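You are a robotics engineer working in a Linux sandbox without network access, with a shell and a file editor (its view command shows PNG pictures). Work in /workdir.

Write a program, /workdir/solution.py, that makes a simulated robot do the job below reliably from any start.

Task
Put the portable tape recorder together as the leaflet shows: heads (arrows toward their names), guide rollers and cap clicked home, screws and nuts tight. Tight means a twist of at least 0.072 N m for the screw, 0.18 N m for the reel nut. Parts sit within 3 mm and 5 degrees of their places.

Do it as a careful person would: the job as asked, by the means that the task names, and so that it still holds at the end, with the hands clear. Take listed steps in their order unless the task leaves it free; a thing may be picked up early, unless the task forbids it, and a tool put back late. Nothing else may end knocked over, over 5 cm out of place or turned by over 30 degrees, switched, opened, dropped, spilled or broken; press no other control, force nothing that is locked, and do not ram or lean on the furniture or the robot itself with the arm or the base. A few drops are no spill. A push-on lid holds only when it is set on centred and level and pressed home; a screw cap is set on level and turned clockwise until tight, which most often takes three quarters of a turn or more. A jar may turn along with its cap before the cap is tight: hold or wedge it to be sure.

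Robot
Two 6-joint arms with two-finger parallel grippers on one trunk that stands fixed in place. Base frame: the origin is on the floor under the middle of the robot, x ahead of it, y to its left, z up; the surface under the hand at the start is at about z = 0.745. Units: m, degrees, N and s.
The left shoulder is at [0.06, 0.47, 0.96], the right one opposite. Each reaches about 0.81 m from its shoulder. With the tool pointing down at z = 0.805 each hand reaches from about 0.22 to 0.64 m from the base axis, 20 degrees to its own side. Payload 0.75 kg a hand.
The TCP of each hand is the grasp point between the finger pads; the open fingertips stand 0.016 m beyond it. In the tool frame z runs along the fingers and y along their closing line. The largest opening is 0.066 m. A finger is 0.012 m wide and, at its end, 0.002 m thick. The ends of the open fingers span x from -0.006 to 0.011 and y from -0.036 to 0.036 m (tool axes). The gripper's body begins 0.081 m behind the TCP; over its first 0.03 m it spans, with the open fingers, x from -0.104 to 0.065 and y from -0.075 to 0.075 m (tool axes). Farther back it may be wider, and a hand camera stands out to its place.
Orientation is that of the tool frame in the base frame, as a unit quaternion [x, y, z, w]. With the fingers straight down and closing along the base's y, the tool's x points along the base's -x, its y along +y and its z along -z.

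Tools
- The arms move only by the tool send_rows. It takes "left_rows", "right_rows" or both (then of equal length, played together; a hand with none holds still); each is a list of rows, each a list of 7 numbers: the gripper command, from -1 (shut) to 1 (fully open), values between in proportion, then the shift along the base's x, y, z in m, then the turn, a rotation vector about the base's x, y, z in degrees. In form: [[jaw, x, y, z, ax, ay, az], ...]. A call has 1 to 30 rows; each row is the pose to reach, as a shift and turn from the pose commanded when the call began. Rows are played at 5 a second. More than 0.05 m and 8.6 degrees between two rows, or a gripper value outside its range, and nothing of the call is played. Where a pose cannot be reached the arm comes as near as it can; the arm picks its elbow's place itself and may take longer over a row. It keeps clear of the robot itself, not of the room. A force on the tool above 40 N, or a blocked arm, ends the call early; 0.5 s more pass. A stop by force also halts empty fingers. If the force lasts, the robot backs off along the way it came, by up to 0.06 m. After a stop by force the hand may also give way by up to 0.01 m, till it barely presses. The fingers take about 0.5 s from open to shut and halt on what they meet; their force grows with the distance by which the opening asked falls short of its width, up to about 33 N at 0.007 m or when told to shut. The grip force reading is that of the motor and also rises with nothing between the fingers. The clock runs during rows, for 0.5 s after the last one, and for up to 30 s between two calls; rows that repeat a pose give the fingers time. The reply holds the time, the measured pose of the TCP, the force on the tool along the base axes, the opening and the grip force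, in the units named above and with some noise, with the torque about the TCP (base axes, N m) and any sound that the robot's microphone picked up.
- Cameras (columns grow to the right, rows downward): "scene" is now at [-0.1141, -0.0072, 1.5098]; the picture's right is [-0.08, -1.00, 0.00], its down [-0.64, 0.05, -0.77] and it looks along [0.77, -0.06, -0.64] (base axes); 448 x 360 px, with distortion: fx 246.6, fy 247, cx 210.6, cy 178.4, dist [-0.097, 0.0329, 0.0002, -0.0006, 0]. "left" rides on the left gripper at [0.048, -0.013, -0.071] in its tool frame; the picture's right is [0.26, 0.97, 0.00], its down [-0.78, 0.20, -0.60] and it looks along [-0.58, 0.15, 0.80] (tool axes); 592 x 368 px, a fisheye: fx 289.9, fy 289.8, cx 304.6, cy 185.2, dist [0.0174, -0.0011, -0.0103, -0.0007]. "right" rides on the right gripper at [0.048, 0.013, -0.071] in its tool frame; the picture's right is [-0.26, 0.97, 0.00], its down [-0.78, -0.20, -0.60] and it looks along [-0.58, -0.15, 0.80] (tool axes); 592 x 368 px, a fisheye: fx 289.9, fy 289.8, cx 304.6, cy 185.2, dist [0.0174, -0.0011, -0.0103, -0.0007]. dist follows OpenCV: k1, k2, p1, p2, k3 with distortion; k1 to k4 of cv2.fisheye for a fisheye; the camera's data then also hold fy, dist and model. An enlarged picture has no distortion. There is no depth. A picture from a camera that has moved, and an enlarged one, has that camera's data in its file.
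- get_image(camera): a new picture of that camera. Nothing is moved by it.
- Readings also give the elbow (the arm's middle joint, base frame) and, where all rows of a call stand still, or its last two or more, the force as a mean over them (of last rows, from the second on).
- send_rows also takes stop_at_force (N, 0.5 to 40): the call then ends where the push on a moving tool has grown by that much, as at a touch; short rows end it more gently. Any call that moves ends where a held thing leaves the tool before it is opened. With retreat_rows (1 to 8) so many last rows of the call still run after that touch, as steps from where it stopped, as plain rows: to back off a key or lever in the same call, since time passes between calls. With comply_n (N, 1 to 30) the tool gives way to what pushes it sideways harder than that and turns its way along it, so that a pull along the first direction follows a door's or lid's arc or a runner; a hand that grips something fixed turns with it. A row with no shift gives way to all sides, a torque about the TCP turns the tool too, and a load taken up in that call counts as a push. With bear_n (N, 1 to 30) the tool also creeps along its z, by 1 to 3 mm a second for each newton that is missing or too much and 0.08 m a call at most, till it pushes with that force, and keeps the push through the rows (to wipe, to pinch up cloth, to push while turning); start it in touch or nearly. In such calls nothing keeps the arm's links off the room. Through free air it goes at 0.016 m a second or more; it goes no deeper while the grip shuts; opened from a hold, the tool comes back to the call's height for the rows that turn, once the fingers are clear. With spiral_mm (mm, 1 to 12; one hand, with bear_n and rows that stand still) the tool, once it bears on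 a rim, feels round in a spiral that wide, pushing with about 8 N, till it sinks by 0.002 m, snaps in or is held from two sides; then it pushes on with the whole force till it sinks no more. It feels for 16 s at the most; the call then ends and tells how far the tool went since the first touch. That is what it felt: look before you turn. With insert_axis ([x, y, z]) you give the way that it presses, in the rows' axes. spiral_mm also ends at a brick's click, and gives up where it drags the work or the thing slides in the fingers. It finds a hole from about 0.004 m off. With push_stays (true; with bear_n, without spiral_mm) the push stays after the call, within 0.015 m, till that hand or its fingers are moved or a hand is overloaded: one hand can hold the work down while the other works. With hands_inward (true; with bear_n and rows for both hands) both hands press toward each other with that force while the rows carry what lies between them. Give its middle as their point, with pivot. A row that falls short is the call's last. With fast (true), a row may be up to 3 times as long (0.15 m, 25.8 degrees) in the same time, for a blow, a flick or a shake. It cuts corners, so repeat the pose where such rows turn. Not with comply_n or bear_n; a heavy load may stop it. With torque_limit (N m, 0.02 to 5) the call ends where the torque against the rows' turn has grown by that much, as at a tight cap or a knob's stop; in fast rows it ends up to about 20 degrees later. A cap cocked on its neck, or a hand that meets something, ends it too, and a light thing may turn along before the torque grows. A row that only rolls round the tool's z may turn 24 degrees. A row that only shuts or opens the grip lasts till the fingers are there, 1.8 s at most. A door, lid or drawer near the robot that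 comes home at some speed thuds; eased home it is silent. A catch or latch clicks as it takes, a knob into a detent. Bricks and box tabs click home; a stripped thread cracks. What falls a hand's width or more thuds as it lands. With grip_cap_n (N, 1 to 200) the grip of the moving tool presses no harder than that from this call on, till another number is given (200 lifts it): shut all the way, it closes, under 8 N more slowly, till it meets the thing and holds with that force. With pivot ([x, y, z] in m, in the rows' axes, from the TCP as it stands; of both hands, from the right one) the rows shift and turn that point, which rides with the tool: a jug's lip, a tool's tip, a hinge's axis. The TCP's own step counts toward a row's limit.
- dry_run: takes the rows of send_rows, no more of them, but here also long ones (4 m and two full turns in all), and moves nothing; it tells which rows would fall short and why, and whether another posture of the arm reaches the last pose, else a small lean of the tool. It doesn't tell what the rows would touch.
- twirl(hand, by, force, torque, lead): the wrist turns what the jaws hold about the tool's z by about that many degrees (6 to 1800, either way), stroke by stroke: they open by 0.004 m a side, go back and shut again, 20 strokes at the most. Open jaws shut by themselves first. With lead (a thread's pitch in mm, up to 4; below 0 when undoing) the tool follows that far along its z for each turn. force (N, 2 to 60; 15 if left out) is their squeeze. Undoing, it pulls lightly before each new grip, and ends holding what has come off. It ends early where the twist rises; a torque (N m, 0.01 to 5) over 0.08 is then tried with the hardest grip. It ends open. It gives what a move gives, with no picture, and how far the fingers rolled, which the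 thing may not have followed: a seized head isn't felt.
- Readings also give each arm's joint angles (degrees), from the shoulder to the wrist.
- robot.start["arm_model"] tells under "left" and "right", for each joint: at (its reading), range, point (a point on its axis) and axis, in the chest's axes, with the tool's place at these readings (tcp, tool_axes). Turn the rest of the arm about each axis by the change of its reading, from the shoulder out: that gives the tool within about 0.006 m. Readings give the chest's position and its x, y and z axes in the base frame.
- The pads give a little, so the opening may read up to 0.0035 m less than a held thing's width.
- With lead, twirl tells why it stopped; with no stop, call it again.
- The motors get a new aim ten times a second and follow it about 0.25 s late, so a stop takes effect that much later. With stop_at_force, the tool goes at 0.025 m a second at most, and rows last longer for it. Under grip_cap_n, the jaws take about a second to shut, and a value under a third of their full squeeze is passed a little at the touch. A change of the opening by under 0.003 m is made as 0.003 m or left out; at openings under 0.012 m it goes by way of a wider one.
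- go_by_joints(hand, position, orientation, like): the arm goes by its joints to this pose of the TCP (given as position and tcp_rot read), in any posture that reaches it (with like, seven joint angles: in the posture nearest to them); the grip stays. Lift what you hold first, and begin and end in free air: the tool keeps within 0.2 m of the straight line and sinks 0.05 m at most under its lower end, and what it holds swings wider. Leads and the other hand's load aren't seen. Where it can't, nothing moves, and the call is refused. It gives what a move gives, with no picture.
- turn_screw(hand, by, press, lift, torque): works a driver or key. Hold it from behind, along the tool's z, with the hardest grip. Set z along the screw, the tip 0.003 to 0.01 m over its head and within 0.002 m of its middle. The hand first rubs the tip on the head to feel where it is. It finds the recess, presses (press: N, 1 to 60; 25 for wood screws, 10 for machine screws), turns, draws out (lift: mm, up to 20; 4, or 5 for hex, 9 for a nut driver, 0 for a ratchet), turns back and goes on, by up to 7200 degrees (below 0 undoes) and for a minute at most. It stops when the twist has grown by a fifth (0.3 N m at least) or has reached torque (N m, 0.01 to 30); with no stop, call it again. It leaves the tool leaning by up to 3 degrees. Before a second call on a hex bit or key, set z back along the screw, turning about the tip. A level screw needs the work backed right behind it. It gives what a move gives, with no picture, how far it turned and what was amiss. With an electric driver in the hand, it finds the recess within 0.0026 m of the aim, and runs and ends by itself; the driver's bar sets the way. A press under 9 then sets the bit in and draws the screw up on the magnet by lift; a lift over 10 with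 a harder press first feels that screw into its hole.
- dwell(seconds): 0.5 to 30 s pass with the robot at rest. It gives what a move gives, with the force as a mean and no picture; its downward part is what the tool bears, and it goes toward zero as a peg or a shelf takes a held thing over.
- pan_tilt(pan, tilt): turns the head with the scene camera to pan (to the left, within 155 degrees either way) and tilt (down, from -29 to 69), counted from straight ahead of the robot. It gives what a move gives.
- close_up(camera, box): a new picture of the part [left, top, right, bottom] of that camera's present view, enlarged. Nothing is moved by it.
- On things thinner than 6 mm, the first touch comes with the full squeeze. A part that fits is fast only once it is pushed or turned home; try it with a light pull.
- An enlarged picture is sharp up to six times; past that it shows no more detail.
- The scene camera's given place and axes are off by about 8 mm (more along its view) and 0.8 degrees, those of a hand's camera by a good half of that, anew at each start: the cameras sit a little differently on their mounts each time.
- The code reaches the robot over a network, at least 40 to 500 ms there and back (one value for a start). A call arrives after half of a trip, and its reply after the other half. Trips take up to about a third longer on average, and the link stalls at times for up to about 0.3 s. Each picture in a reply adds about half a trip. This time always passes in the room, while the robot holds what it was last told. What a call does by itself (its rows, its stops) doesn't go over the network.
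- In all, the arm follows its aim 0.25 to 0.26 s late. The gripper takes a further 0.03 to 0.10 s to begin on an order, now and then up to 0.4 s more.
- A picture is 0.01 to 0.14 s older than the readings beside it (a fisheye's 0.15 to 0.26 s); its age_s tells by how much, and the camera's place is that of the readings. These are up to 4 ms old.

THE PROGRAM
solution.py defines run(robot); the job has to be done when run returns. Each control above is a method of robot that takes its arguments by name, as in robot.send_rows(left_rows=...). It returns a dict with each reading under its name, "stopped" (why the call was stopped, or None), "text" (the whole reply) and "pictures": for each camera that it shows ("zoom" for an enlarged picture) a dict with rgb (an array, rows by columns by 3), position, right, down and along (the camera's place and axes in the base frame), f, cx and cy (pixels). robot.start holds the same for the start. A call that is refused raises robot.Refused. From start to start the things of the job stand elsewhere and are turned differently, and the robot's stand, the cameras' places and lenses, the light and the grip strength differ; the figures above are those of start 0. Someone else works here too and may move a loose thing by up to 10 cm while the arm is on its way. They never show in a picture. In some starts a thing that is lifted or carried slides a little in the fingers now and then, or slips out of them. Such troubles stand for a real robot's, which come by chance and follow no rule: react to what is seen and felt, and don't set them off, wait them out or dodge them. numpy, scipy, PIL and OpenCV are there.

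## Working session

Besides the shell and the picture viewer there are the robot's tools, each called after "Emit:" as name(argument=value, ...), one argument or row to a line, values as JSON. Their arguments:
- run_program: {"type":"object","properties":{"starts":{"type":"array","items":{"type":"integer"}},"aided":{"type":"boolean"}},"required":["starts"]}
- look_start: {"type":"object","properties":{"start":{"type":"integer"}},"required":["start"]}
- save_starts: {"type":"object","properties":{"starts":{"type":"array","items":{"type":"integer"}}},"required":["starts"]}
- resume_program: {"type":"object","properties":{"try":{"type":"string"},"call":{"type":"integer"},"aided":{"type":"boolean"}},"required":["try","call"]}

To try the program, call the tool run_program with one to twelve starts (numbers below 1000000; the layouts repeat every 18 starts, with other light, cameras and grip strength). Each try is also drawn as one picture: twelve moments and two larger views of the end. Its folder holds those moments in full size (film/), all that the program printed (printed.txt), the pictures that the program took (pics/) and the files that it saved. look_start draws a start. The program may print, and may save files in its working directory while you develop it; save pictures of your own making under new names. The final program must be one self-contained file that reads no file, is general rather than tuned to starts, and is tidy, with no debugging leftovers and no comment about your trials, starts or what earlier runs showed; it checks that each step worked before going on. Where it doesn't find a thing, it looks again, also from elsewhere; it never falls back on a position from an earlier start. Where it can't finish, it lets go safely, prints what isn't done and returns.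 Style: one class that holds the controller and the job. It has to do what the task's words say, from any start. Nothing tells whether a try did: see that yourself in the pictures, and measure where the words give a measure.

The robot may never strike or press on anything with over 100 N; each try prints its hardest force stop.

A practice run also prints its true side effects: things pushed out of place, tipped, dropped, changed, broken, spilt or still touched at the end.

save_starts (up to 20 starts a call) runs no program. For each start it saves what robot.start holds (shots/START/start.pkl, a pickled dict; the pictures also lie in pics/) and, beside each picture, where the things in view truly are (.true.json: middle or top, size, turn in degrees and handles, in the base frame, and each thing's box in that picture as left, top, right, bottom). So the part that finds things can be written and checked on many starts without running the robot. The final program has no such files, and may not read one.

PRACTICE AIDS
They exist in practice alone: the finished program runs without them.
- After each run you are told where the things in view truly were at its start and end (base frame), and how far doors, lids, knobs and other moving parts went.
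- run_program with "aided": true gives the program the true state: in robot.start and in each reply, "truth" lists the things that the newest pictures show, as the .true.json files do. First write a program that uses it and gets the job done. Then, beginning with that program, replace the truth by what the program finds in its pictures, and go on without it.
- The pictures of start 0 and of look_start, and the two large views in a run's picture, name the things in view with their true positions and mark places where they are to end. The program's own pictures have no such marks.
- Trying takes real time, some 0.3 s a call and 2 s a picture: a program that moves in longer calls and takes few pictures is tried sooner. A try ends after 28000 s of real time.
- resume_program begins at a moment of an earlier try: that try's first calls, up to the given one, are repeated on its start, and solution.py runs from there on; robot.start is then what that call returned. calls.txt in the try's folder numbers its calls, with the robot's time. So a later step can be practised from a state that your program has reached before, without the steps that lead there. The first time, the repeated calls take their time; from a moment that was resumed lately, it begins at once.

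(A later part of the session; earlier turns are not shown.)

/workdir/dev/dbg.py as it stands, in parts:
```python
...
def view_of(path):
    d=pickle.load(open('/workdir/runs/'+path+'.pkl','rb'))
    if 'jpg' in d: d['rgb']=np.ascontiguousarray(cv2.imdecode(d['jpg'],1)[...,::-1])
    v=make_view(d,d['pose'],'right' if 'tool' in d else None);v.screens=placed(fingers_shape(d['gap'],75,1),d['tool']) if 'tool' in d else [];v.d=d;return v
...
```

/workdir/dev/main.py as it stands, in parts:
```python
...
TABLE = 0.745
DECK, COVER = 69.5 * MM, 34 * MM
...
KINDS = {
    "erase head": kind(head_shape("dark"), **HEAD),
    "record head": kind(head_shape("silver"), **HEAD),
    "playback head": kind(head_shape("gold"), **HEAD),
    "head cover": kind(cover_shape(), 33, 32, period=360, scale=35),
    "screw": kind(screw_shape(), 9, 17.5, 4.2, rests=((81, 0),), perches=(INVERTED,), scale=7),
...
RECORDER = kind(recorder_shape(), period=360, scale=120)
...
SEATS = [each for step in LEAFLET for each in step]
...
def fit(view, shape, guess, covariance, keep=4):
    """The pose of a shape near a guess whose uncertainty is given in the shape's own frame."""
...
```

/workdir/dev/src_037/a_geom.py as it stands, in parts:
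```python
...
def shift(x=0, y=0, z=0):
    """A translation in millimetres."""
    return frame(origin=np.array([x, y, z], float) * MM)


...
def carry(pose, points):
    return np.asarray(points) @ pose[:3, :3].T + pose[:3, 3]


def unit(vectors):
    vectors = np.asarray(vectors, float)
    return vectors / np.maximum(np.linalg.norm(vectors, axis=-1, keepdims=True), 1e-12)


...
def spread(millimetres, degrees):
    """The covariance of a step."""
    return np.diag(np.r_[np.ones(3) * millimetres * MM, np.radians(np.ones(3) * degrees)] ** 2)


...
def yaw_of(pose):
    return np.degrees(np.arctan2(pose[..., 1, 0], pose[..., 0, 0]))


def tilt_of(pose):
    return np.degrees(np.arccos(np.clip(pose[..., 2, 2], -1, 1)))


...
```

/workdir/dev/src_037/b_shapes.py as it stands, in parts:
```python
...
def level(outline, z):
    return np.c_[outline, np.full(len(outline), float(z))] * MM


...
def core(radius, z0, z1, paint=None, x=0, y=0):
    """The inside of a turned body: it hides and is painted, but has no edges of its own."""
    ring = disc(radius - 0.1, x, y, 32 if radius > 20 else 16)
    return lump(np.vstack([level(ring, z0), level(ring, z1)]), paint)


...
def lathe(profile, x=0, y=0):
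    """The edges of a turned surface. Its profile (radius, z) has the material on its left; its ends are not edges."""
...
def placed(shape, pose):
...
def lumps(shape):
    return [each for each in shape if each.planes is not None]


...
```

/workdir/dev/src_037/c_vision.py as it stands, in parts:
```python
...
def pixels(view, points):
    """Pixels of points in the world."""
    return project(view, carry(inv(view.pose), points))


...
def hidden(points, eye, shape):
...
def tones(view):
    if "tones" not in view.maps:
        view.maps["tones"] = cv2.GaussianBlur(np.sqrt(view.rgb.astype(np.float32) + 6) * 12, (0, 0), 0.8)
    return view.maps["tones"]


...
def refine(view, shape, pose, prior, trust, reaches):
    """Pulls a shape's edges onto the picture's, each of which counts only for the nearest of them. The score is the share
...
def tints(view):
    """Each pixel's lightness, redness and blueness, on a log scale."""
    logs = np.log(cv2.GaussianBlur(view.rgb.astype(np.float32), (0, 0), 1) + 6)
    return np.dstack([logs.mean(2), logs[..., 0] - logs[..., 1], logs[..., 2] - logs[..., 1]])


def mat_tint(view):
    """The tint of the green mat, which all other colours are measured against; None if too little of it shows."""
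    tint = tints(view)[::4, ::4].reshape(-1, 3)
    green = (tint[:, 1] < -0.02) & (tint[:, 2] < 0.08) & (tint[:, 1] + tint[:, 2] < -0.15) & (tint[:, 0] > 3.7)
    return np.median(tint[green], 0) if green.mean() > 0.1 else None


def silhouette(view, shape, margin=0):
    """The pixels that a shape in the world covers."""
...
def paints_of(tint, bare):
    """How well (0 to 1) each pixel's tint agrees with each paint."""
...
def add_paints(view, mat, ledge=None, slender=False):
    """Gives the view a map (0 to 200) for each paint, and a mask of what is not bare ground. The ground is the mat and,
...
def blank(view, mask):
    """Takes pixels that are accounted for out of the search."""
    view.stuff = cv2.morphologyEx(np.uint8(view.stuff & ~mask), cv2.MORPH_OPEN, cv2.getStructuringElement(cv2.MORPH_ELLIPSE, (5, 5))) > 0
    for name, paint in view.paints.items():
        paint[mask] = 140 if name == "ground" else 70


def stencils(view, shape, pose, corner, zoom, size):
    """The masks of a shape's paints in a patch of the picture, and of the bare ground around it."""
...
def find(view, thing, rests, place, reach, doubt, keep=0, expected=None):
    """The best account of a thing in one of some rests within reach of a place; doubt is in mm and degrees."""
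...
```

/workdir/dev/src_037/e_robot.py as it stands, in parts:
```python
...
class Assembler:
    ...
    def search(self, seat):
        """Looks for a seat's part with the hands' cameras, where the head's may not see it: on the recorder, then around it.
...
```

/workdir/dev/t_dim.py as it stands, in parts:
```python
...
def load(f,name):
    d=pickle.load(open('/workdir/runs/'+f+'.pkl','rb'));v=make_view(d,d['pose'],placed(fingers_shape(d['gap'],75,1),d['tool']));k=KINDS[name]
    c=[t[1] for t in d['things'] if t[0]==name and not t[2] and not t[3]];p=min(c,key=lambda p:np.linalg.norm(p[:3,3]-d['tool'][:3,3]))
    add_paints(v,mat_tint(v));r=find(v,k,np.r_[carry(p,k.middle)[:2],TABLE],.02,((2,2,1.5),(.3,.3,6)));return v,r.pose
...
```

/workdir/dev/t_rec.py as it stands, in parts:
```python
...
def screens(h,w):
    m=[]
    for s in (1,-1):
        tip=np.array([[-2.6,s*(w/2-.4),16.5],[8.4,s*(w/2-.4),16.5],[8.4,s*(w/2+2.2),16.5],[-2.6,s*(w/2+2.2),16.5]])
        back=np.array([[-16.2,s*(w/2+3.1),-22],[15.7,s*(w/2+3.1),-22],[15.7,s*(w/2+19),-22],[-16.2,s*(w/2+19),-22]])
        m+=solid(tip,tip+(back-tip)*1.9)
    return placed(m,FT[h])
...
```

```bash
cd /workdir/dev; cat ../runs/03[157]*/log.txt | grep "MEASURE screw" | sed 's/\[/ /g; s/\]/ /g' | awk '{print $4,$5,$8,$12}' > /tmp/ms.txt; python3 - <<'E'
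import numpy as np
r=[l.split() for l in open('/tmp/ms.txt')];a=np.array([[x[0]=='True',*map(float,x[1:])] for x in r])
print(len(a));t=a[a[:,0]>0];print(np.percentile(t[:,1],[0,1,2,5,10,50]),np.percentile(t[:,2],[0,1,2,3,5,10]))
print(t[(t[:,1]<.6)|(t[:,2]<-1.4)]);print(a[a[:,0]==0])
E
grep -H "MEASURE screw True 0.[45]" ../runs/03[157]*/log.txt | cut -c9-110
cat > t_arrow.py <<'E'
from dbg import *
for vn,lev in(('034',TABLE),('035',TABLE),('051',TABLE+DECK)):
    v=view_of('037_start279/v'+vn);m=mat_tint(v);m=v.d['mats']['right'] if m is None else m
    add_paints(v,m);part=KINDS['playback head'];th=[t for t in v.d['things'] if t[0]=='playback head'][0]
    blank(v,silhouette(v,v.screens))
    for rest in part.rests+part.perches:
        f=find(v,part,[rest],np.r_[carry(th[1],part.middle)[:2],lev],0.02,((2,2,1.5),(.5,.5,6)),0)
        mid=carry(f.pose,part.middle);z=1;half=80;corner=pixels(v,mid)-half
        st=stencils(v,part.shape,f.pose,corner,1,2*half+1);c=np.int32(corner.round());out={}
        for n,s in st.items():
            p=cv2.warpAffine(v.paints[n],np.c_[np.eye(2),-corner],(2*half+1,)*2)/200;t=cv2.warpAffine(tints(v)-m.astype('f'),np.c_[np.eye(2),-corner],(2*half+1,)*2)
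            out[n]=(round(float(s.sum()),2),round(float(p[s>0].mean()),2),np.median(t[s>0],0).round(2).tolist())
        print(vn,round(tilt_of(rest)),'col %.2f edge %.2f'%(f.colour,f.score),'yaw',round(yaw_of(f.pose)),{k:v for k,v in out.items() if k!='ground'})
E
python3 t_arrow.py
```

```text
507
[0.43   0.4901 0.52   0.57   0.61   0.76  ] [-4.5   -1.6   -1.5   -1.4   -1.295 -1.   ]
[[ 1.    0.54  4.    1.09]
 [ 1.    0.57  3.6   0.16]
 [ 1.    0.59  4.2   0.75]
 [ 1.    0.72 -1.6   0.37]
 [ 1.    0.52  3.9   0.47]
 [ 1.    0.56  1.9   0.89]
 [ 1.    0.59  0.4   0.55]
 [ 1.    0.78 -1.5   0.24]
 [ 1.    0.58  4.5   0.31]
 [ 1.    0.53  3.6   0.43]
 [ 1.    0.43  4.5   0.2 ]
 [ 1.    0.56  2.7   1.02]
 [ 1.    0.59  3.5   0.62]
 [ 1.    0.58  4.    0.66]
 [ 1.    0.57  2.9   0.89]
 [ 1.    0.57  2.    0.89]
 [ 1.    0.55 -0.5   0.96]
 [ 1.    0.57 -1.    0.68]
 [ 1.    0.83 -1.6   0.26]
 [ 1.    0.59  3.7   0.42]
 [ 1.    0.54  2.4   1.25]
 [ 1.    0.43  2.    0.35]
 [ 1.    0.53  0.2   1.35]
 [ 1.    0.8  -1.9   0.36]
 [ 1.    0.59  3.6   0.7 ]
 [ 1.    0.5   4.    1.4 ]
 [ 1.    0.44  2.3   0.25]
 [ 1.    0.44  1.4   1.55]
 [ 1.    0.8  -1.5   0.76]
 [ 1.    0.84 -1.5   0.64]
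 [ 1.    0.57  2.5   1.1 ]
 [ 1.    0.58  1.5   1.31]
 [ 1.    0.58  0.9   0.61]
 [ 1.    0.5  -0.1   0.41]
 [ 1.    0.57 -1.    0.78]
 [ 1.    0.58 -1.3   0.6 ]
 [ 1.    0.53  3.8   1.37]
 [ 1.    0.55  0.8   1.93]
 [ 1.    0.49  5.6   3.99]
 [ 1.    0.52  1.1   0.23]
 [ 1.    0.54  0.7   0.34]
 [ 1.    0.59 -0.2   0.34]
 [ 1.    0.52 -0.3   0.21]
 [ 1.    0.55 -0.9   0.28]
 [ 1.    0.57  2.8   0.82]
 [ 1.    0.57  1.8   1.09]
 [ 1.    0.87 -1.5   0.49]
 [ 1.    0.56  1.    0.9 ]
 [ 1.    0.58  0.1   0.56]
 [ 1.    0.49  4.7   1.65]
 [ 1.    0.73 -4.    1.09]
 [ 1.    0.61 -3.6   2.01]
 [ 1.    0.8  -4.5   0.4 ]
 [ 1.    0.51 -2.7   1.78]
 [ 1.    0.5  -1.5   1.97]]
[[ 0.    0.41 10.1   0.57]
 [ 0.    0.16 11.3   5.47]
 [ 0.    0.06 11.3   5.47]
 [ 0.    0.48  7.9   6.36]
 [ 0.    0.32  7.9   6.36]]
031_start180/log.txt:   670   MEASURE screw True 0.54 [ 0.1 -0.   4. ] yaw -0.24 tilt 1.09 truth []
031_start180/log.txt:   773   MEASURE screw True 0.57 [ 0.  -0.   3.6] yaw 0.25 tilt 0.16 truth []
031_start180/log.txt:   781   MEASURE screw True 0.59 [-0.1 -0.2  4.2] yaw -0.82 tilt 0.75 truth []
031_start182/log.txt:   562   MEASURE screw True 0.52 [ 0.1 -0.1  3.9] yaw -0.56 tilt 0.47 truth []
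031_start182/log.txt:   795   MEASURE screw True 0.56 [0.2 0.  1.9] yaw -0.16 tilt 0.89 truth []
031_start182/log.txt:   878   MEASURE screw True 0.59 [-0.   0.1  0.4] yaw -0.19 tilt 0.55 truth []
031_start184/log.txt:  1296   MEASURE screw True 0.58 [-0.1 -0.1  4.5] yaw -0.04 tilt 0.31 truth []
031_start184/log.txt:  1376   MEASURE screw True 0.53 [0.  0.  3.6] yaw -0.03 tilt 0.43 truth []
031_start184/log.txt:  1738   MEASURE screw True 0.43 [ 0.  -0.1  4.5] yaw 0.09 tilt 0.2 truth []
031_start184/log.txt:  1838   MEASURE screw True 0.56 [ 0.  -0.1  2.7] yaw 0.15 tilt 1.02 truth []
031_start187/log.txt:   674   MEASURE screw True 0.59 [0.  0.1 3.5] yaw -0.61 tilt 0.62 truth []
031_start189/log.txt:   708   MEASURE screw True 0.58 [-0.  0.  4.] yaw -0.14 tilt 0.66 truth []
031_start189/log.txt:   756   MEASURE screw True 0.57 [0.1 0.  2.9] yaw -0.27 tilt 0.89 truth []
031_start189/log.txt:   799   MEASURE screw True 0.57 [0.1 0.1 2. ] yaw -0.64 tilt 0.89 truth []
031_start189/log.txt:   928   MEASURE screw True 0.55 [-0.   0.  -0.5] yaw 0.03 tilt 0.96 truth []
031_start189/log.txt:   968   MEASURE screw True 0.57 [-0. -0. -1.] yaw -0.03 tilt 0.68 truth []
031_start190/log.txt:   878   MEASURE screw True 0.59 [0.  0.  3.7] yaw -0.08 tilt 0.42 truth []
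031_start190/log.txt:  1205   MEASURE screw True 0.54 [-0.1  0.1  2.4] yaw -0.21 tilt 1.25 truth []
031_start190/log.txt:  1244   MEASURE screw True 0.43 [0.  0.1 2. ] yaw -0.14 tilt 0.35 truth []
031_start190/log.txt:  1287   MEASURE screw True 0.53 [-0.  -0.   0.2] yaw -0.19 tilt 1.35 truth []
031_start192/log.txt:   682   MEASURE screw True 0.59 [-0.   0.   3.6] yaw 0.08 tilt 0.7 truth []
031_start192/log.txt:   805   MEASURE screw True 0.5 [0.  0.1 4. ] yaw -0.23 tilt 1.4 truth []
031_start192/log.txt:   846   MEASURE screw True 0.44 [-0.  -0.   2.3] yaw 0.2 tilt 0.25 truth []
031_start192/log.txt:   886   MEASURE screw True 0.44 [0.1 0.1 1.4] yaw -0.04 tilt 1.55 truth []
031_start194/log.txt:  1336   MEASURE screw True 0.57 [-0.   0.   2.5] yaw -0.29 tilt 1.1 truth []
031_start194/log.txt:  1376   MEASURE screw True 0.58 [-0.   0.   1.5] yaw -0.32 tilt 1.31 truth []
031_start194/log.txt:  1420   MEASURE screw True 0.58 [0.  0.1 0.9] yaw 0.07 tilt 0.61 truth []
031_start194/log.txt:  1461   MEASURE screw True 0.5 [-0.  -0.  -0.1] yaw -0.04 tilt 0.41 truth []
031_start194/log.txt:  1503   MEASURE screw True 0.57 [ 0. -0. -1.] yaw -0.01 tilt 0.78 truth []
031_start194/log.txt:  1549   MEASURE screw True 0.58 [ 0.1 -0.  -1.3] yaw 0.28 tilt 0.6 truth []
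031_start196/log.txt:   868   MEASURE screw True 0.53 [0.4 0.1 3.8] yaw 0.2 tilt 1.37 truth []
031_start196/log.txt:   956   MEASURE screw True 0.55 [0.3 0.1 0.8] yaw -0.27 tilt 1.93 truth []
031_start197/log.txt:   798   MEASURE screw True 0.49 [ 0.2 -0.8  5.6] yaw 0.02 tilt 3.99 truth []
035_start238/log.txt:  1883   MEASURE screw True 0.52 [-0.   0.   1.1] yaw -0.0 tilt 0.23 truth []
035_start238/log.txt:  1914   MEASURE screw True 0.54 [-0.1  0.   0.7] yaw -0.13 tilt 0.34 truth []
035_start238/log.txt:  1948   MEASURE screw True 0.59 [ 0.   0.  -0.2] yaw -0.11 tilt 0.34 truth []
035_start238/log.txt:  1981   MEASURE screw True 0.52 [ 0.  -0.  -0.3] yaw 0.0 tilt 0.21 truth []
035_start238/log.txt:  2049   MEASURE screw True 0.55 [-0.   0.  -0.9] yaw -0.12 tilt 0.28 truth []
035_start240/log.txt:   963   MEASURE screw True 0.57 [-0.   0.   2.8] yaw -0.2 tilt 0.82 truth []
035_start240/log.txt:  1008   MEASURE screw True 0.57 [0.1 0.1 1.8] yaw -0.17 tilt 1.09 truth []
037_start284/log.txt:  1151   MEASURE screw True 0.56 [0.2 0.1 1. ] yaw 0.04 tilt 0.9 truth []
037_start284/log.txt:  1192   MEASURE screw True 0.58 [0.2 0.1 0.1] yaw 0.23 tilt 0.56 truth []
037_start286/log.txt:   606   MEASURE screw True 0.49 [0.3 0.  4.7] yaw 0.07 tilt 1.65 truth []
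037_start286/log.txt:   813   MEASURE screw True 0.51 [ 0.3  0.2 -2.7] yaw -0.08 tilt 1.78 truth []
037_start286/log.txt:   851   MEASURE screw True 0.5 [ 0.3  0.2 -1.5] yaw -0.05 tilt 1.97 truth []
034 90 col 0.68 edge 0.58 yaw 145 {'gold': (0.64, 0.85, [-0.20000000298023224, 0.23999999463558197, -0.47999998927116394]), 'red': (0.15, 0.01, [0.2199999988079071, 0.20000000298023224, -0.019999999552965164])}
034 90 col 0.72 edge 0.60 yaw -108 {'gold': (0.59, 0.92, [-0.33000001311302185, 0.25, -0.5199999809265137]), 'white': (0.21, 0.31, [0.07000000029802322, 0.1899999976158142, -0.029999999329447746])}
034 90 col 0.66 edge 0.54 yaw -11 {'gold': (0.64, 0.81, [-0.23999999463558197, 0.23000000417232513, -0.46000000834465027]), 'red': (0.15, 0.01, [0.17000000178813934, 0.20000000298023224, -0.019999999552965164])}
034 180 col 0.62 edge 0.44 yaw -99 {'gold': (0.62, 0.75, [-0.15000000596046448, 0.23000000417232513, -0.4699999988079071]), 'white': (0.18, 0.0, [0.6800000071525574, 0.17000000178813934, -0.25999999046325684])}
034 90 col 0.61 edge 0.55 yaw 173 {'gold': (0.65, 0.8, [-0.10999999940395355, 0.23000000417232513, -0.46000000834465027]), 'red': (0.15, 0.01, [0.14000000059604645, 0.1899999976158142, -0.019999999552965164])}
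034 116 col 0.62 edge 0.37 yaw -104 {'white': (0.05, 0.02, [0.029999999329447746, 0.019999999552965164, -0.0]), 'gold': (0.65, 0.8, [-0.20999999344348907, 0.23000000417232513, -0.44999998807907104]), 'red': (0.1, 0.01, [0.0, 0.17000000178813934, -0.029999999329447746])}
034 116 col 0.60 edge 0.32 yaw 83 {'white': (0.05, 0.02, [0.07999999821186066, 0.029999999329447746, -0.009999999776482582]), 'gold': (0.65, 0.74, [-0.15000000596046448, 0.2199999988079071, -0.4000000059604645]), 'red': (0.1, 0.01, [-0.2199999988079071, 0.18000000715255737, -0.05999999865889549])}
035 90 col 0.77 edge 0.69 yaw 98 {'gold': (0.69, 0.92, [-0.3499999940395355, 0.25999999046325684, -0.6299999952316284]), 'red': (0.19, 0.01, [-0.019999999552965164, 0.18000000715255737, -0.07999999821186066])}
035 90 col 0.81 edge 0.68 yaw -106 {'gold': (0.64, 0.97, [-0.47999998927116394, 0.27000001072883606, -0.8999999761581421]), 'white': (0.24, 0.32, [-0.10000000149011612, 0.17000000178813934, -0.07999999821186066])}
035 90 col 0.78 edge 0.44 yaw 169 {'gold': (0.64, 0.95, [-0.5, 0.27000001072883606, -0.9100000262260437]), 'white': (0.23, 0.33, [-0.10000000149011612, 0.17000000178813934, -0.07999999821186066])}
035 180 col 0.70 edge 0.42 yaw 170 {'gold': (0.67, 0.79, [-0.25999999046325684, 0.25999999046325684, -0.5199999809265137]), 'white': (0.2, 0.0, [0.6800000071525574, 0.23000000417232513, -0.3700000047683716])}
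035 90 col 0.68 edge 0.57 yaw 172 {'gold': (0.7, 0.83, [-0.25, 0.25999999046325684, -0.5099999904632568]), 'red': (0.18, 0.01, [-0.10000000149011612, 0.18000000715255737, -0.09000000357627869])}
035 116 col 0.68 edge 0.27 yaw -100 {'white': (0.03, 0.01, [0.25999999046325684, -0.0, -0.019999999552965164]), 'gold': (0.73, 0.83, [-0.20999999344348907, 0.25999999046325684, -0.5]), 'red': (0.11, 0.0, [-0.12999999523162842, 0.15000000596046448, -0.09000000357627869])}
035 116 col 0.67 edge 0.31 yaw 81 {'white': (0.03, 0.01, [0.25999999046325684, -0.0, -0.029999999329447746]), 'gold': (0.73, 0.82, [-0.18000000715255737, 0.25999999046325684, -0.5]), 'red': (0.11, 0.01, [-0.12999999523162842, 0.15000000596046448, -0.09000000357627869])}
051 90 col 0.46 edge 0.51 yaw -145 {'white': (0.01, 0.91, [0.550000011920929, 0.10999999940395355, 0.10000000149011612]), 'gold': (0.66, 0.84, [-0.10999999940395355, 0.1899999976158142, -0.27000001072883606]), 'red': (0.12, 0.0, [-0.9200000166893005, 0.20000000298023224, -0.2800000011920929])}
051 90 col 0.47 edge 0.51 yaw -53 {'gold': (0.62, 0.81, [-0.30000001192092896, 0.1899999976158142, -0.33000001311302185]), 'white': (0.15, 0.11, [-0.6600000262260437, 0.1599999964237213, 0.0])}
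051 90 col 0.48 edge 0.50 yaw -90 {'white': (0.15, 0.1, [-0.6700000166893005, 0.1599999964237213, 0.0]), 'gold': (0.62, 0.82, [-0.28999999165534973, 0.1899999976158142, -0.3400000035762787])}
051 180 col 0.54 edge 0.32 yaw 11 {'gold': (0.62, 0.85, [-0.3499999940395355, 0.20000000298023224, -0.3799999952316284]), 'white': (0.18, 0.7, [0.5299999713897705, 0.11999999731779099, 0.10000000149011612])}
051 90 col 0.47 edge 0.39 yaw 110 {'gold': (0.63, 0.81, [-0.33000001311302185, 0.1899999976158142, -0.28999999165534973]), 'white': (0.16, 0.16, [-0.5699999928474426, 0.12999999523162842, 0.05000000074505806])}
051 116 col 0.43 edge 0.31 yaw -170 {'gold': (0.63, 0.75, [-0.5299999713897705, 0.1899999976158142, -0.2800000011920929]), 'white': (0.17, 0.09, [-0.3799999952316284, 0.07000000029802322, 0.009999999776482582])}
051 116 col 0.46 edge 0.27 yaw 172 {'gold': (0.64, 0.76, [0.019999999552965164, 0.18000000715255737, -0.12999999523162842]), 'white': (0.16, 0.82, [0.4000000059604645, 0.11999999731779099, 0.10999999940395355])}
```

```bash
cd /workdir/dev; cat > t_scr.py <<'E'
from dbg import *
import re
k,n=map(int,sys.argv[1:3]);part=KINDS['screw']
for d in sorted(glob.glob('/workdir/runs/03[157]*'))[k::n]:
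    L=open(d+'/log.txt').read().split('\n');last=None;seat=None;cnt=0
    for l in L:
        if '-> v' in l: last=re.search(r'-> v(\d+)',l).group(1)
        if '===== screw' in l: seat=SEATS[int(l.split()[3])]
        if 'MEASURE screw True' in l:
            sc=float(l.split()[4]);cnt+=1
            if sc>.62 and cnt%5 and '286' not in d: continue
            try: v=view_of(f'{d[14:]}/v{last}')
            except Exception: continue
            off=np.array([float(x) for x in re.search(r'\[([^\]]*)\]',l).group(1).split()])
            R=v.d['rec'];r=fit(v,RECORDER.shape,R,spread(1.5,.4),0);R=r.pose
            cov=[t for t in v.d['things'] if t[0]=='head cover'][0];v.screens+=placed(lumps(KINDS['head cover'].shape),R@cov[1])
            f=fit(v,part.shape,R@seat.pose@shift(*off),spread((.7,.7,.7),(1,1,1)),2)
            head=silhouette(v,placed(lumps(part.shape)[1:],f.pose));T=tones(v)
            fing=silhouette(v,v.screens[:2],3)
            ring=silhouette(v,placed(core(7.5,15.8,18.7),f.pose))&~silhouette(v,placed(lumps(part.shape),f.pose),3)&~fing
            base=np.median(T[ring],0);dif=np.abs(T-base).max(2)
            inner=silhouette(v,placed(core(3.3,17,19),f.pose))
            o=refine(v,lathe([(0,15.8),(4.35,15.8),(4.35,18.75)]),f.pose,f.pose,np.eye(6)*1e12,(3,))
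            print(d[14:],last,'%.2f h %.1f | %.2f pts %d'%(sc,off[2],f.score,f.points),'differs %.2f rim %.2f'%((dif[head&~fing]>10).mean(),(dif[head&~inner&~fing]>10).mean()),'outer %.2f %d'%(o.score,o.points),flush=True)
E
cat > t_arrow.py <<'E'
from dbg import *
k,n=map(int,sys.argv[1:3]);t0=time.time()
P=level(np.array([(0,-3),(0,-1),(-1.5,.5),(1.5,.5),(0,.5),(-2.5,1),(2.5,1),(-1,-1),(1,-1)]),19.3)
for d in sorted(glob.glob('/workdir/runs/03[57]*'))[k::n]:
    for f in sorted(glob.glob(d+'/v0[0-6]*.pkl')):
        D=pickle.load(open(f,'rb'))
        if 'tool' not in D or any(t[0]=='head cover' and (t[2] or t[3]) for t in D['things']): continue
        v=None
        for name,pose,seat,held,done in D['things']:
            if not name.endswith('head') or done: continue
            W=D['tool']@pose if held else D['rec']@pose if seat else pose
            pts=carry(W,P);eye=D['pose'][:3,3];dist=np.linalg.norm(eye-pts[0]);fac=unit(eye-pts[0])@W[:3,2]
            if dist>.15 or fac<.15: continue
            v=v or view_of(f[14:-4]);sp=pixels(v,pts)
            sh=(abs(2*sp-v.size)<v.size-10).all(1)&~hidden(pts,eye,v.screens)
            if sh.mean()<.6: continue
            m=mat_tint(v);m=D['mats']['right'] if m is None else m
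            t=tints(v)-m.astype('f');mask=silhouette(v,placed(core(7,19,19.5),W))&~silhouette(v,v.screens)
            q=t[mask];red=paints_of(q[None],np.zeros((1,len(q))))['red'][0]
            print(f[14:-4],name[:4],'H' if held else 'S' if seat else 'R','fac %.2f d %.0f'%(fac,dist*1e3),'paint %.2f red90 %.2f q90 %.2f'%((red>.5).mean(),np.percentile(q[:,1],90),np.percentile(q[:,1]+q[:,2]*.5,90)),flush=True)
    if time.time()-t0>250: break
E
(timeout 280 python3 t_scr.py 0 1 > /tmp/scr.txt 2>&1 &) ; timeout 280 python3 t_arrow.py 0 1 > /tmp/arr.txt 2>&1; sleep 20; wc -l /tmp/scr.txt /tmp/arr.txt; grep 286 /tmp/scr.txt; echo; grep -v 286 /tmp/scr.txt | sort -k13 -n | head -12; echo;  grep -v 286 /tmp/scr.txt | sort -k11 -n | head -8; echo; sort -k13 -n /tmp/arr.txt | head -60
```

```text
  142 /tmp/scr.txt
  608 /tmp/arr.txt
  750 total
037_start286 051 0.49 h 4.7 | 0.48 pts 53 differs 0.52 rim 0.05 outer 0.00 0
037_start286 059 0.72 h 7.1 | 0.72 pts 65 differs 0.86 rim 0.88 outer 0.40 11
037_start286 060 0.73 h -4.0 | 0.61 pts 33 differs 0.58 rim 0.53 outer 0.00 0
037_start286 062 0.61 h -3.6 | 0.74 pts 33 differs 0.37 rim 0.39 outer 0.00 0
037_start286 064 0.80 h -4.5 | 0.00 pts 0 differs 0.51 rim 0.47 outer 0.00 0
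037_start286 066 0.51 h -2.7 | 0.51 pts 47 differs 0.37 rim 0.37 outer 0.00 0
037_start286 068 0.50 h -1.5 | 0.65 pts 48 differs 0.42 rim 0.39 outer 0.00 0

035_start239 070 0.72 h 0.3 | 0.72 pts 58 differs 0.76 rim 0.58 outer 0.25 14
031_start190 075 0.84 h -0.3 | 0.85 pts 76 differs 0.80 rim 0.60 outer 0.60 14
035_start244 075 0.88 h 1.0 | 0.85 pts 84 differs 0.75 rim 0.61 outer 0.61 16
031_start180 070 0.83 h -0.5 | 0.82 pts 82 differs 0.70 rim 0.62 outer 0.67 15
031_start184 097 0.43 h 4.5 | 0.74 pts 69 differs 0.73 rim 0.64 outer 0.48 17
031_start184 083 0.58 h 4.5 | 0.64 pts 74 differs 0.73 rim 0.65 outer 0.52 17
035_start248 083 0.71 h -0.6 | 0.75 pts 61 differs 0.68 rim 0.67 outer 0.50 16
031_start187 062 0.61 h 0.7 | 0.58 pts 81 differs 0.68 rim 0.68 outer 0.23 15
035_start249 066 0.72 h 3.0 | 0.70 pts 90 differs 0.82 rim 0.68 outer 0.23 16
037_start280 080 0.79 h 1.5 | 0.81 pts 82 differs 0.76 rim 0.68 outer 0.56 14
035_start238 122 0.62 h 2.4 | 0.44 pts 58 differs 0.76 rim 0.69 outer 0.34 16
035_start241 061 0.83 h 5.0 | 0.85 pts 79 differs 0.76 rim 0.69 outer 0.58 14

031_start187 062 0.61 h 0.7 | 0.58 pts 81 differs 0.68 rim 0.68 outer 0.23 15
035_start248 083 0.71 h -0.6 | 0.75 pts 61 differs 0.68 rim 0.67 outer 0.50 16
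031_start180 070 0.83 h -0.5 | 0.82 pts 82 differs 0.70 rim 0.62 outer 0.67 15
031_start184 099 0.56 h 2.7 | 0.71 pts 62 differs 0.70 rim 0.72 outer 0.73 16
031_start187 061 0.82 h 3.0 | 0.77 pts 75 differs 0.72 rim 0.75 outer 0.66 14
031_start194 084 0.50 h -0.1 | 0.68 pts 67 differs 0.72 rim 0.75 outer 0.54 16
031_start184 083 0.58 h 4.5 | 0.64 pts 74 differs 0.73 rim 0.65 outer 0.52 17
031_start184 097 0.43 h 4.5 | 0.74 pts 69 differs 0.73 rim 0.64 outer 0.48 17

037_start282/v030 play R fac 0.78 d 142 paint 0.00 red90 -0.01 q90 -0.01
037_start270/v024 play R fac 0.23 d 146 paint 0.00 red90 0.26 q90 0.00
037_start280/v037 reco R fac 0.88 d 112 paint 0.00 red90 0.01 q90 0.01
037_start280/v038 reco R fac 0.82 d 145 paint 0.00 red90 0.00 q90 0.01
037_start270/v008 eras R fac 0.19 d 149 paint 0.00 red90 0.02 q90 0.02
037_start279/v031 play R fac 0.78 d 134 paint 0.00 red90 0.01 q90 0.02
035_start241/v008 eras R fac 0.27 d 146 paint 0.05 red90 0.11 q90 0.07
037_start270/v014 play R fac 0.23 d 147 paint 0.00 red90 0.31 q90 0.09
037_start279/v052 play R fac 0.72 d 102 paint 0.00 red90 0.32 q90 0.15
037_start279/v035 play R fac 0.86 d 98 paint 0.00 red90 0.36 q90 0.16
037_start279/v051 play R fac 0.65 d 138 paint 0.00 red90 0.33 q90 0.17
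037_start279/v044 play S fac 0.74 d 105 paint 0.00 red90 0.14 q90 0.18
037_start279/v059 play S fac 0.81 d 103 paint 0.00 red90 0.40 q90 0.18
037_start279/v034 play R fac 0.81 d 132 paint 0.00 red90 0.38 q90 0.19
037_start279/v061 play S fac 0.77 d 103 paint 0.00 red90 0.40 q90 0.19
037_start279/v045 play S fac 0.99 d 135 paint 0.00 red90 0.28 q90 0.20
037_start279/v036 play H fac 0.92 d 83 paint 0.00 red90 0.44 q90 0.21
037_start279/v037 play H fac 0.92 d 83 paint 0.00 red90 0.45 q90 0.21
037_start279/v038 play H fac 0.93 d 82 paint 0.00 red90 0.45 q90 0.21
037_start279/v039 play H fac 0.93 d 83 paint 0.00 red90 0.45 q90 0.21
037_start279/v040 play H fac 0.93 d 82 paint 0.00 red90 0.44 q90 0.21
037_start279/v041 play S fac 0.95 d 96 paint 0.00 red90 0.42 q90 0.21
037_start279/v047 play S fac 0.62 d 102 paint 0.00 red90 0.41 q90 0.21
037_start279/v053 play H fac 0.79 d 85 paint 0.00 red90 0.41 q90 0.21
037_start279/v054 play H fac 0.81 d 84 paint 0.00 red90 0.41 q90 0.21
037_start279/v055 play H fac 0.82 d 84 paint 0.00 red90 0.42 q90 0.21
037_start279/v056 play H fac 0.81 d 84 paint 0.00 red90 0.42 q90 0.21
037_start279/v057 play H fac 0.79 d 84 paint 0.00 red90 0.41 q90 0.21
037_start279/v058 play S fac 0.89 d 102 paint 0.00 red90 0.41 q90 0.21
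037_start279/v060 play S fac 0.83 d 102 paint 0.00 red90 0.41 q90 0.21
037_start279/v063 play S fac 0.73 d 101 paint 0.00 red90 0.16 q90 0.21
037_start271/v008 eras R fac 0.76 d 126 paint 0.00 red90 0.21 q90 0.22
037_start279/v049 play S fac 0.99 d 137 paint 0.00 red90 0.17 q90 0.22
037_start282/v018 eras S fac 0.48 d 102 paint 0.00 red90 0.38 q90 0.43
035_start248/v031 reco H fac 0.90 d 91 paint 0.00 red90 0.38 q90 0.44
035_start248/v033 reco H fac 0.91 d 91 paint 0.02 red90 0.40 q90 0.46
035_start248/v032 reco H fac 0.91 d 91 paint 0.10 red90 0.45 q90 0.52
035_start248/v034 reco H fac 0.90 d 91 paint 0.11 red90 0.46 q90 0.52
037_start284/v031 reco H fac 0.86 d 94 paint 0.12 red90 0.47 q90 0.52
037_start286/v031 play H fac 0.19 d 100 paint 0.12 red90 0.60 q90 0.52
035_start248/v035 reco S fac 0.92 d 106 paint 0.13 red90 0.48 q90 0.53
035_start241/v012 eras H fac 0.15 d 88 paint 0.16 red90 0.51 q90 0.54
037_start284/v035 reco S fac 0.90 d 108 paint 0.14 red90 0.49 q90 0.54
037_start284/v032 reco H fac 0.87 d 93 paint 0.15 red90 0.49 q90 0.55
037_start284/v033 reco H fac 0.87 d 93 paint 0.16 red90 0.50 q90 0.56
037_start284/v034 reco H fac 0.87 d 93 paint 0.17 red90 0.50 q90 0.56
037_start272/v009 eras R fac 0.36 d 120 paint 0.24 red90 0.64 q90 0.57
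037_start284/v028 reco H fac 0.38 d 91 paint 0.17 red90 0.69 q90 0.62
035_start239/v034 play H fac 0.90 d 82 paint 0.24 red90 0.60 q90 0.63
037_start279/v020 reco H fac 0.18 d 90 paint 0.23 red90 0.66 q90 0.63
037_start284/v010 eras R fac 0.62 d 127 paint 0.13 red90 0.71 q90 0.64
037_start284/v040 play H fac 0.39 d 91 paint 0.13 red90 0.74 q90 0.65
035_start239/v035 play H fac 0.91 d 81 paint 0.24 red90 0.64 q90 0.66
035_start248/v043 play H fac 0.90 d 92 paint 0.25 red90 0.64 q90 0.66
035_start238/v040 eras H fac 0.88 d 90 paint 0.30 red90 0.61 q90 0.67
035_start248/v045 play H fac 0.90 d 91 paint 0.25 red90 0.65 q90 0.67
035_start248/v044 play H fac 0.90 d 91 paint 0.26 red90 0.66 q90 0.68
035_start238/v037 eras H fac 0.88 d 90 paint 0.30 red90 0.63 q90 0.69
035_start238/v038 eras H fac 0.88 d 90 paint 0.30 red90 0.63 q90 0.69
035_start238/v039 eras H fac 0.88 d 90 paint 0.30 red90 0.63 q90 0.69
```

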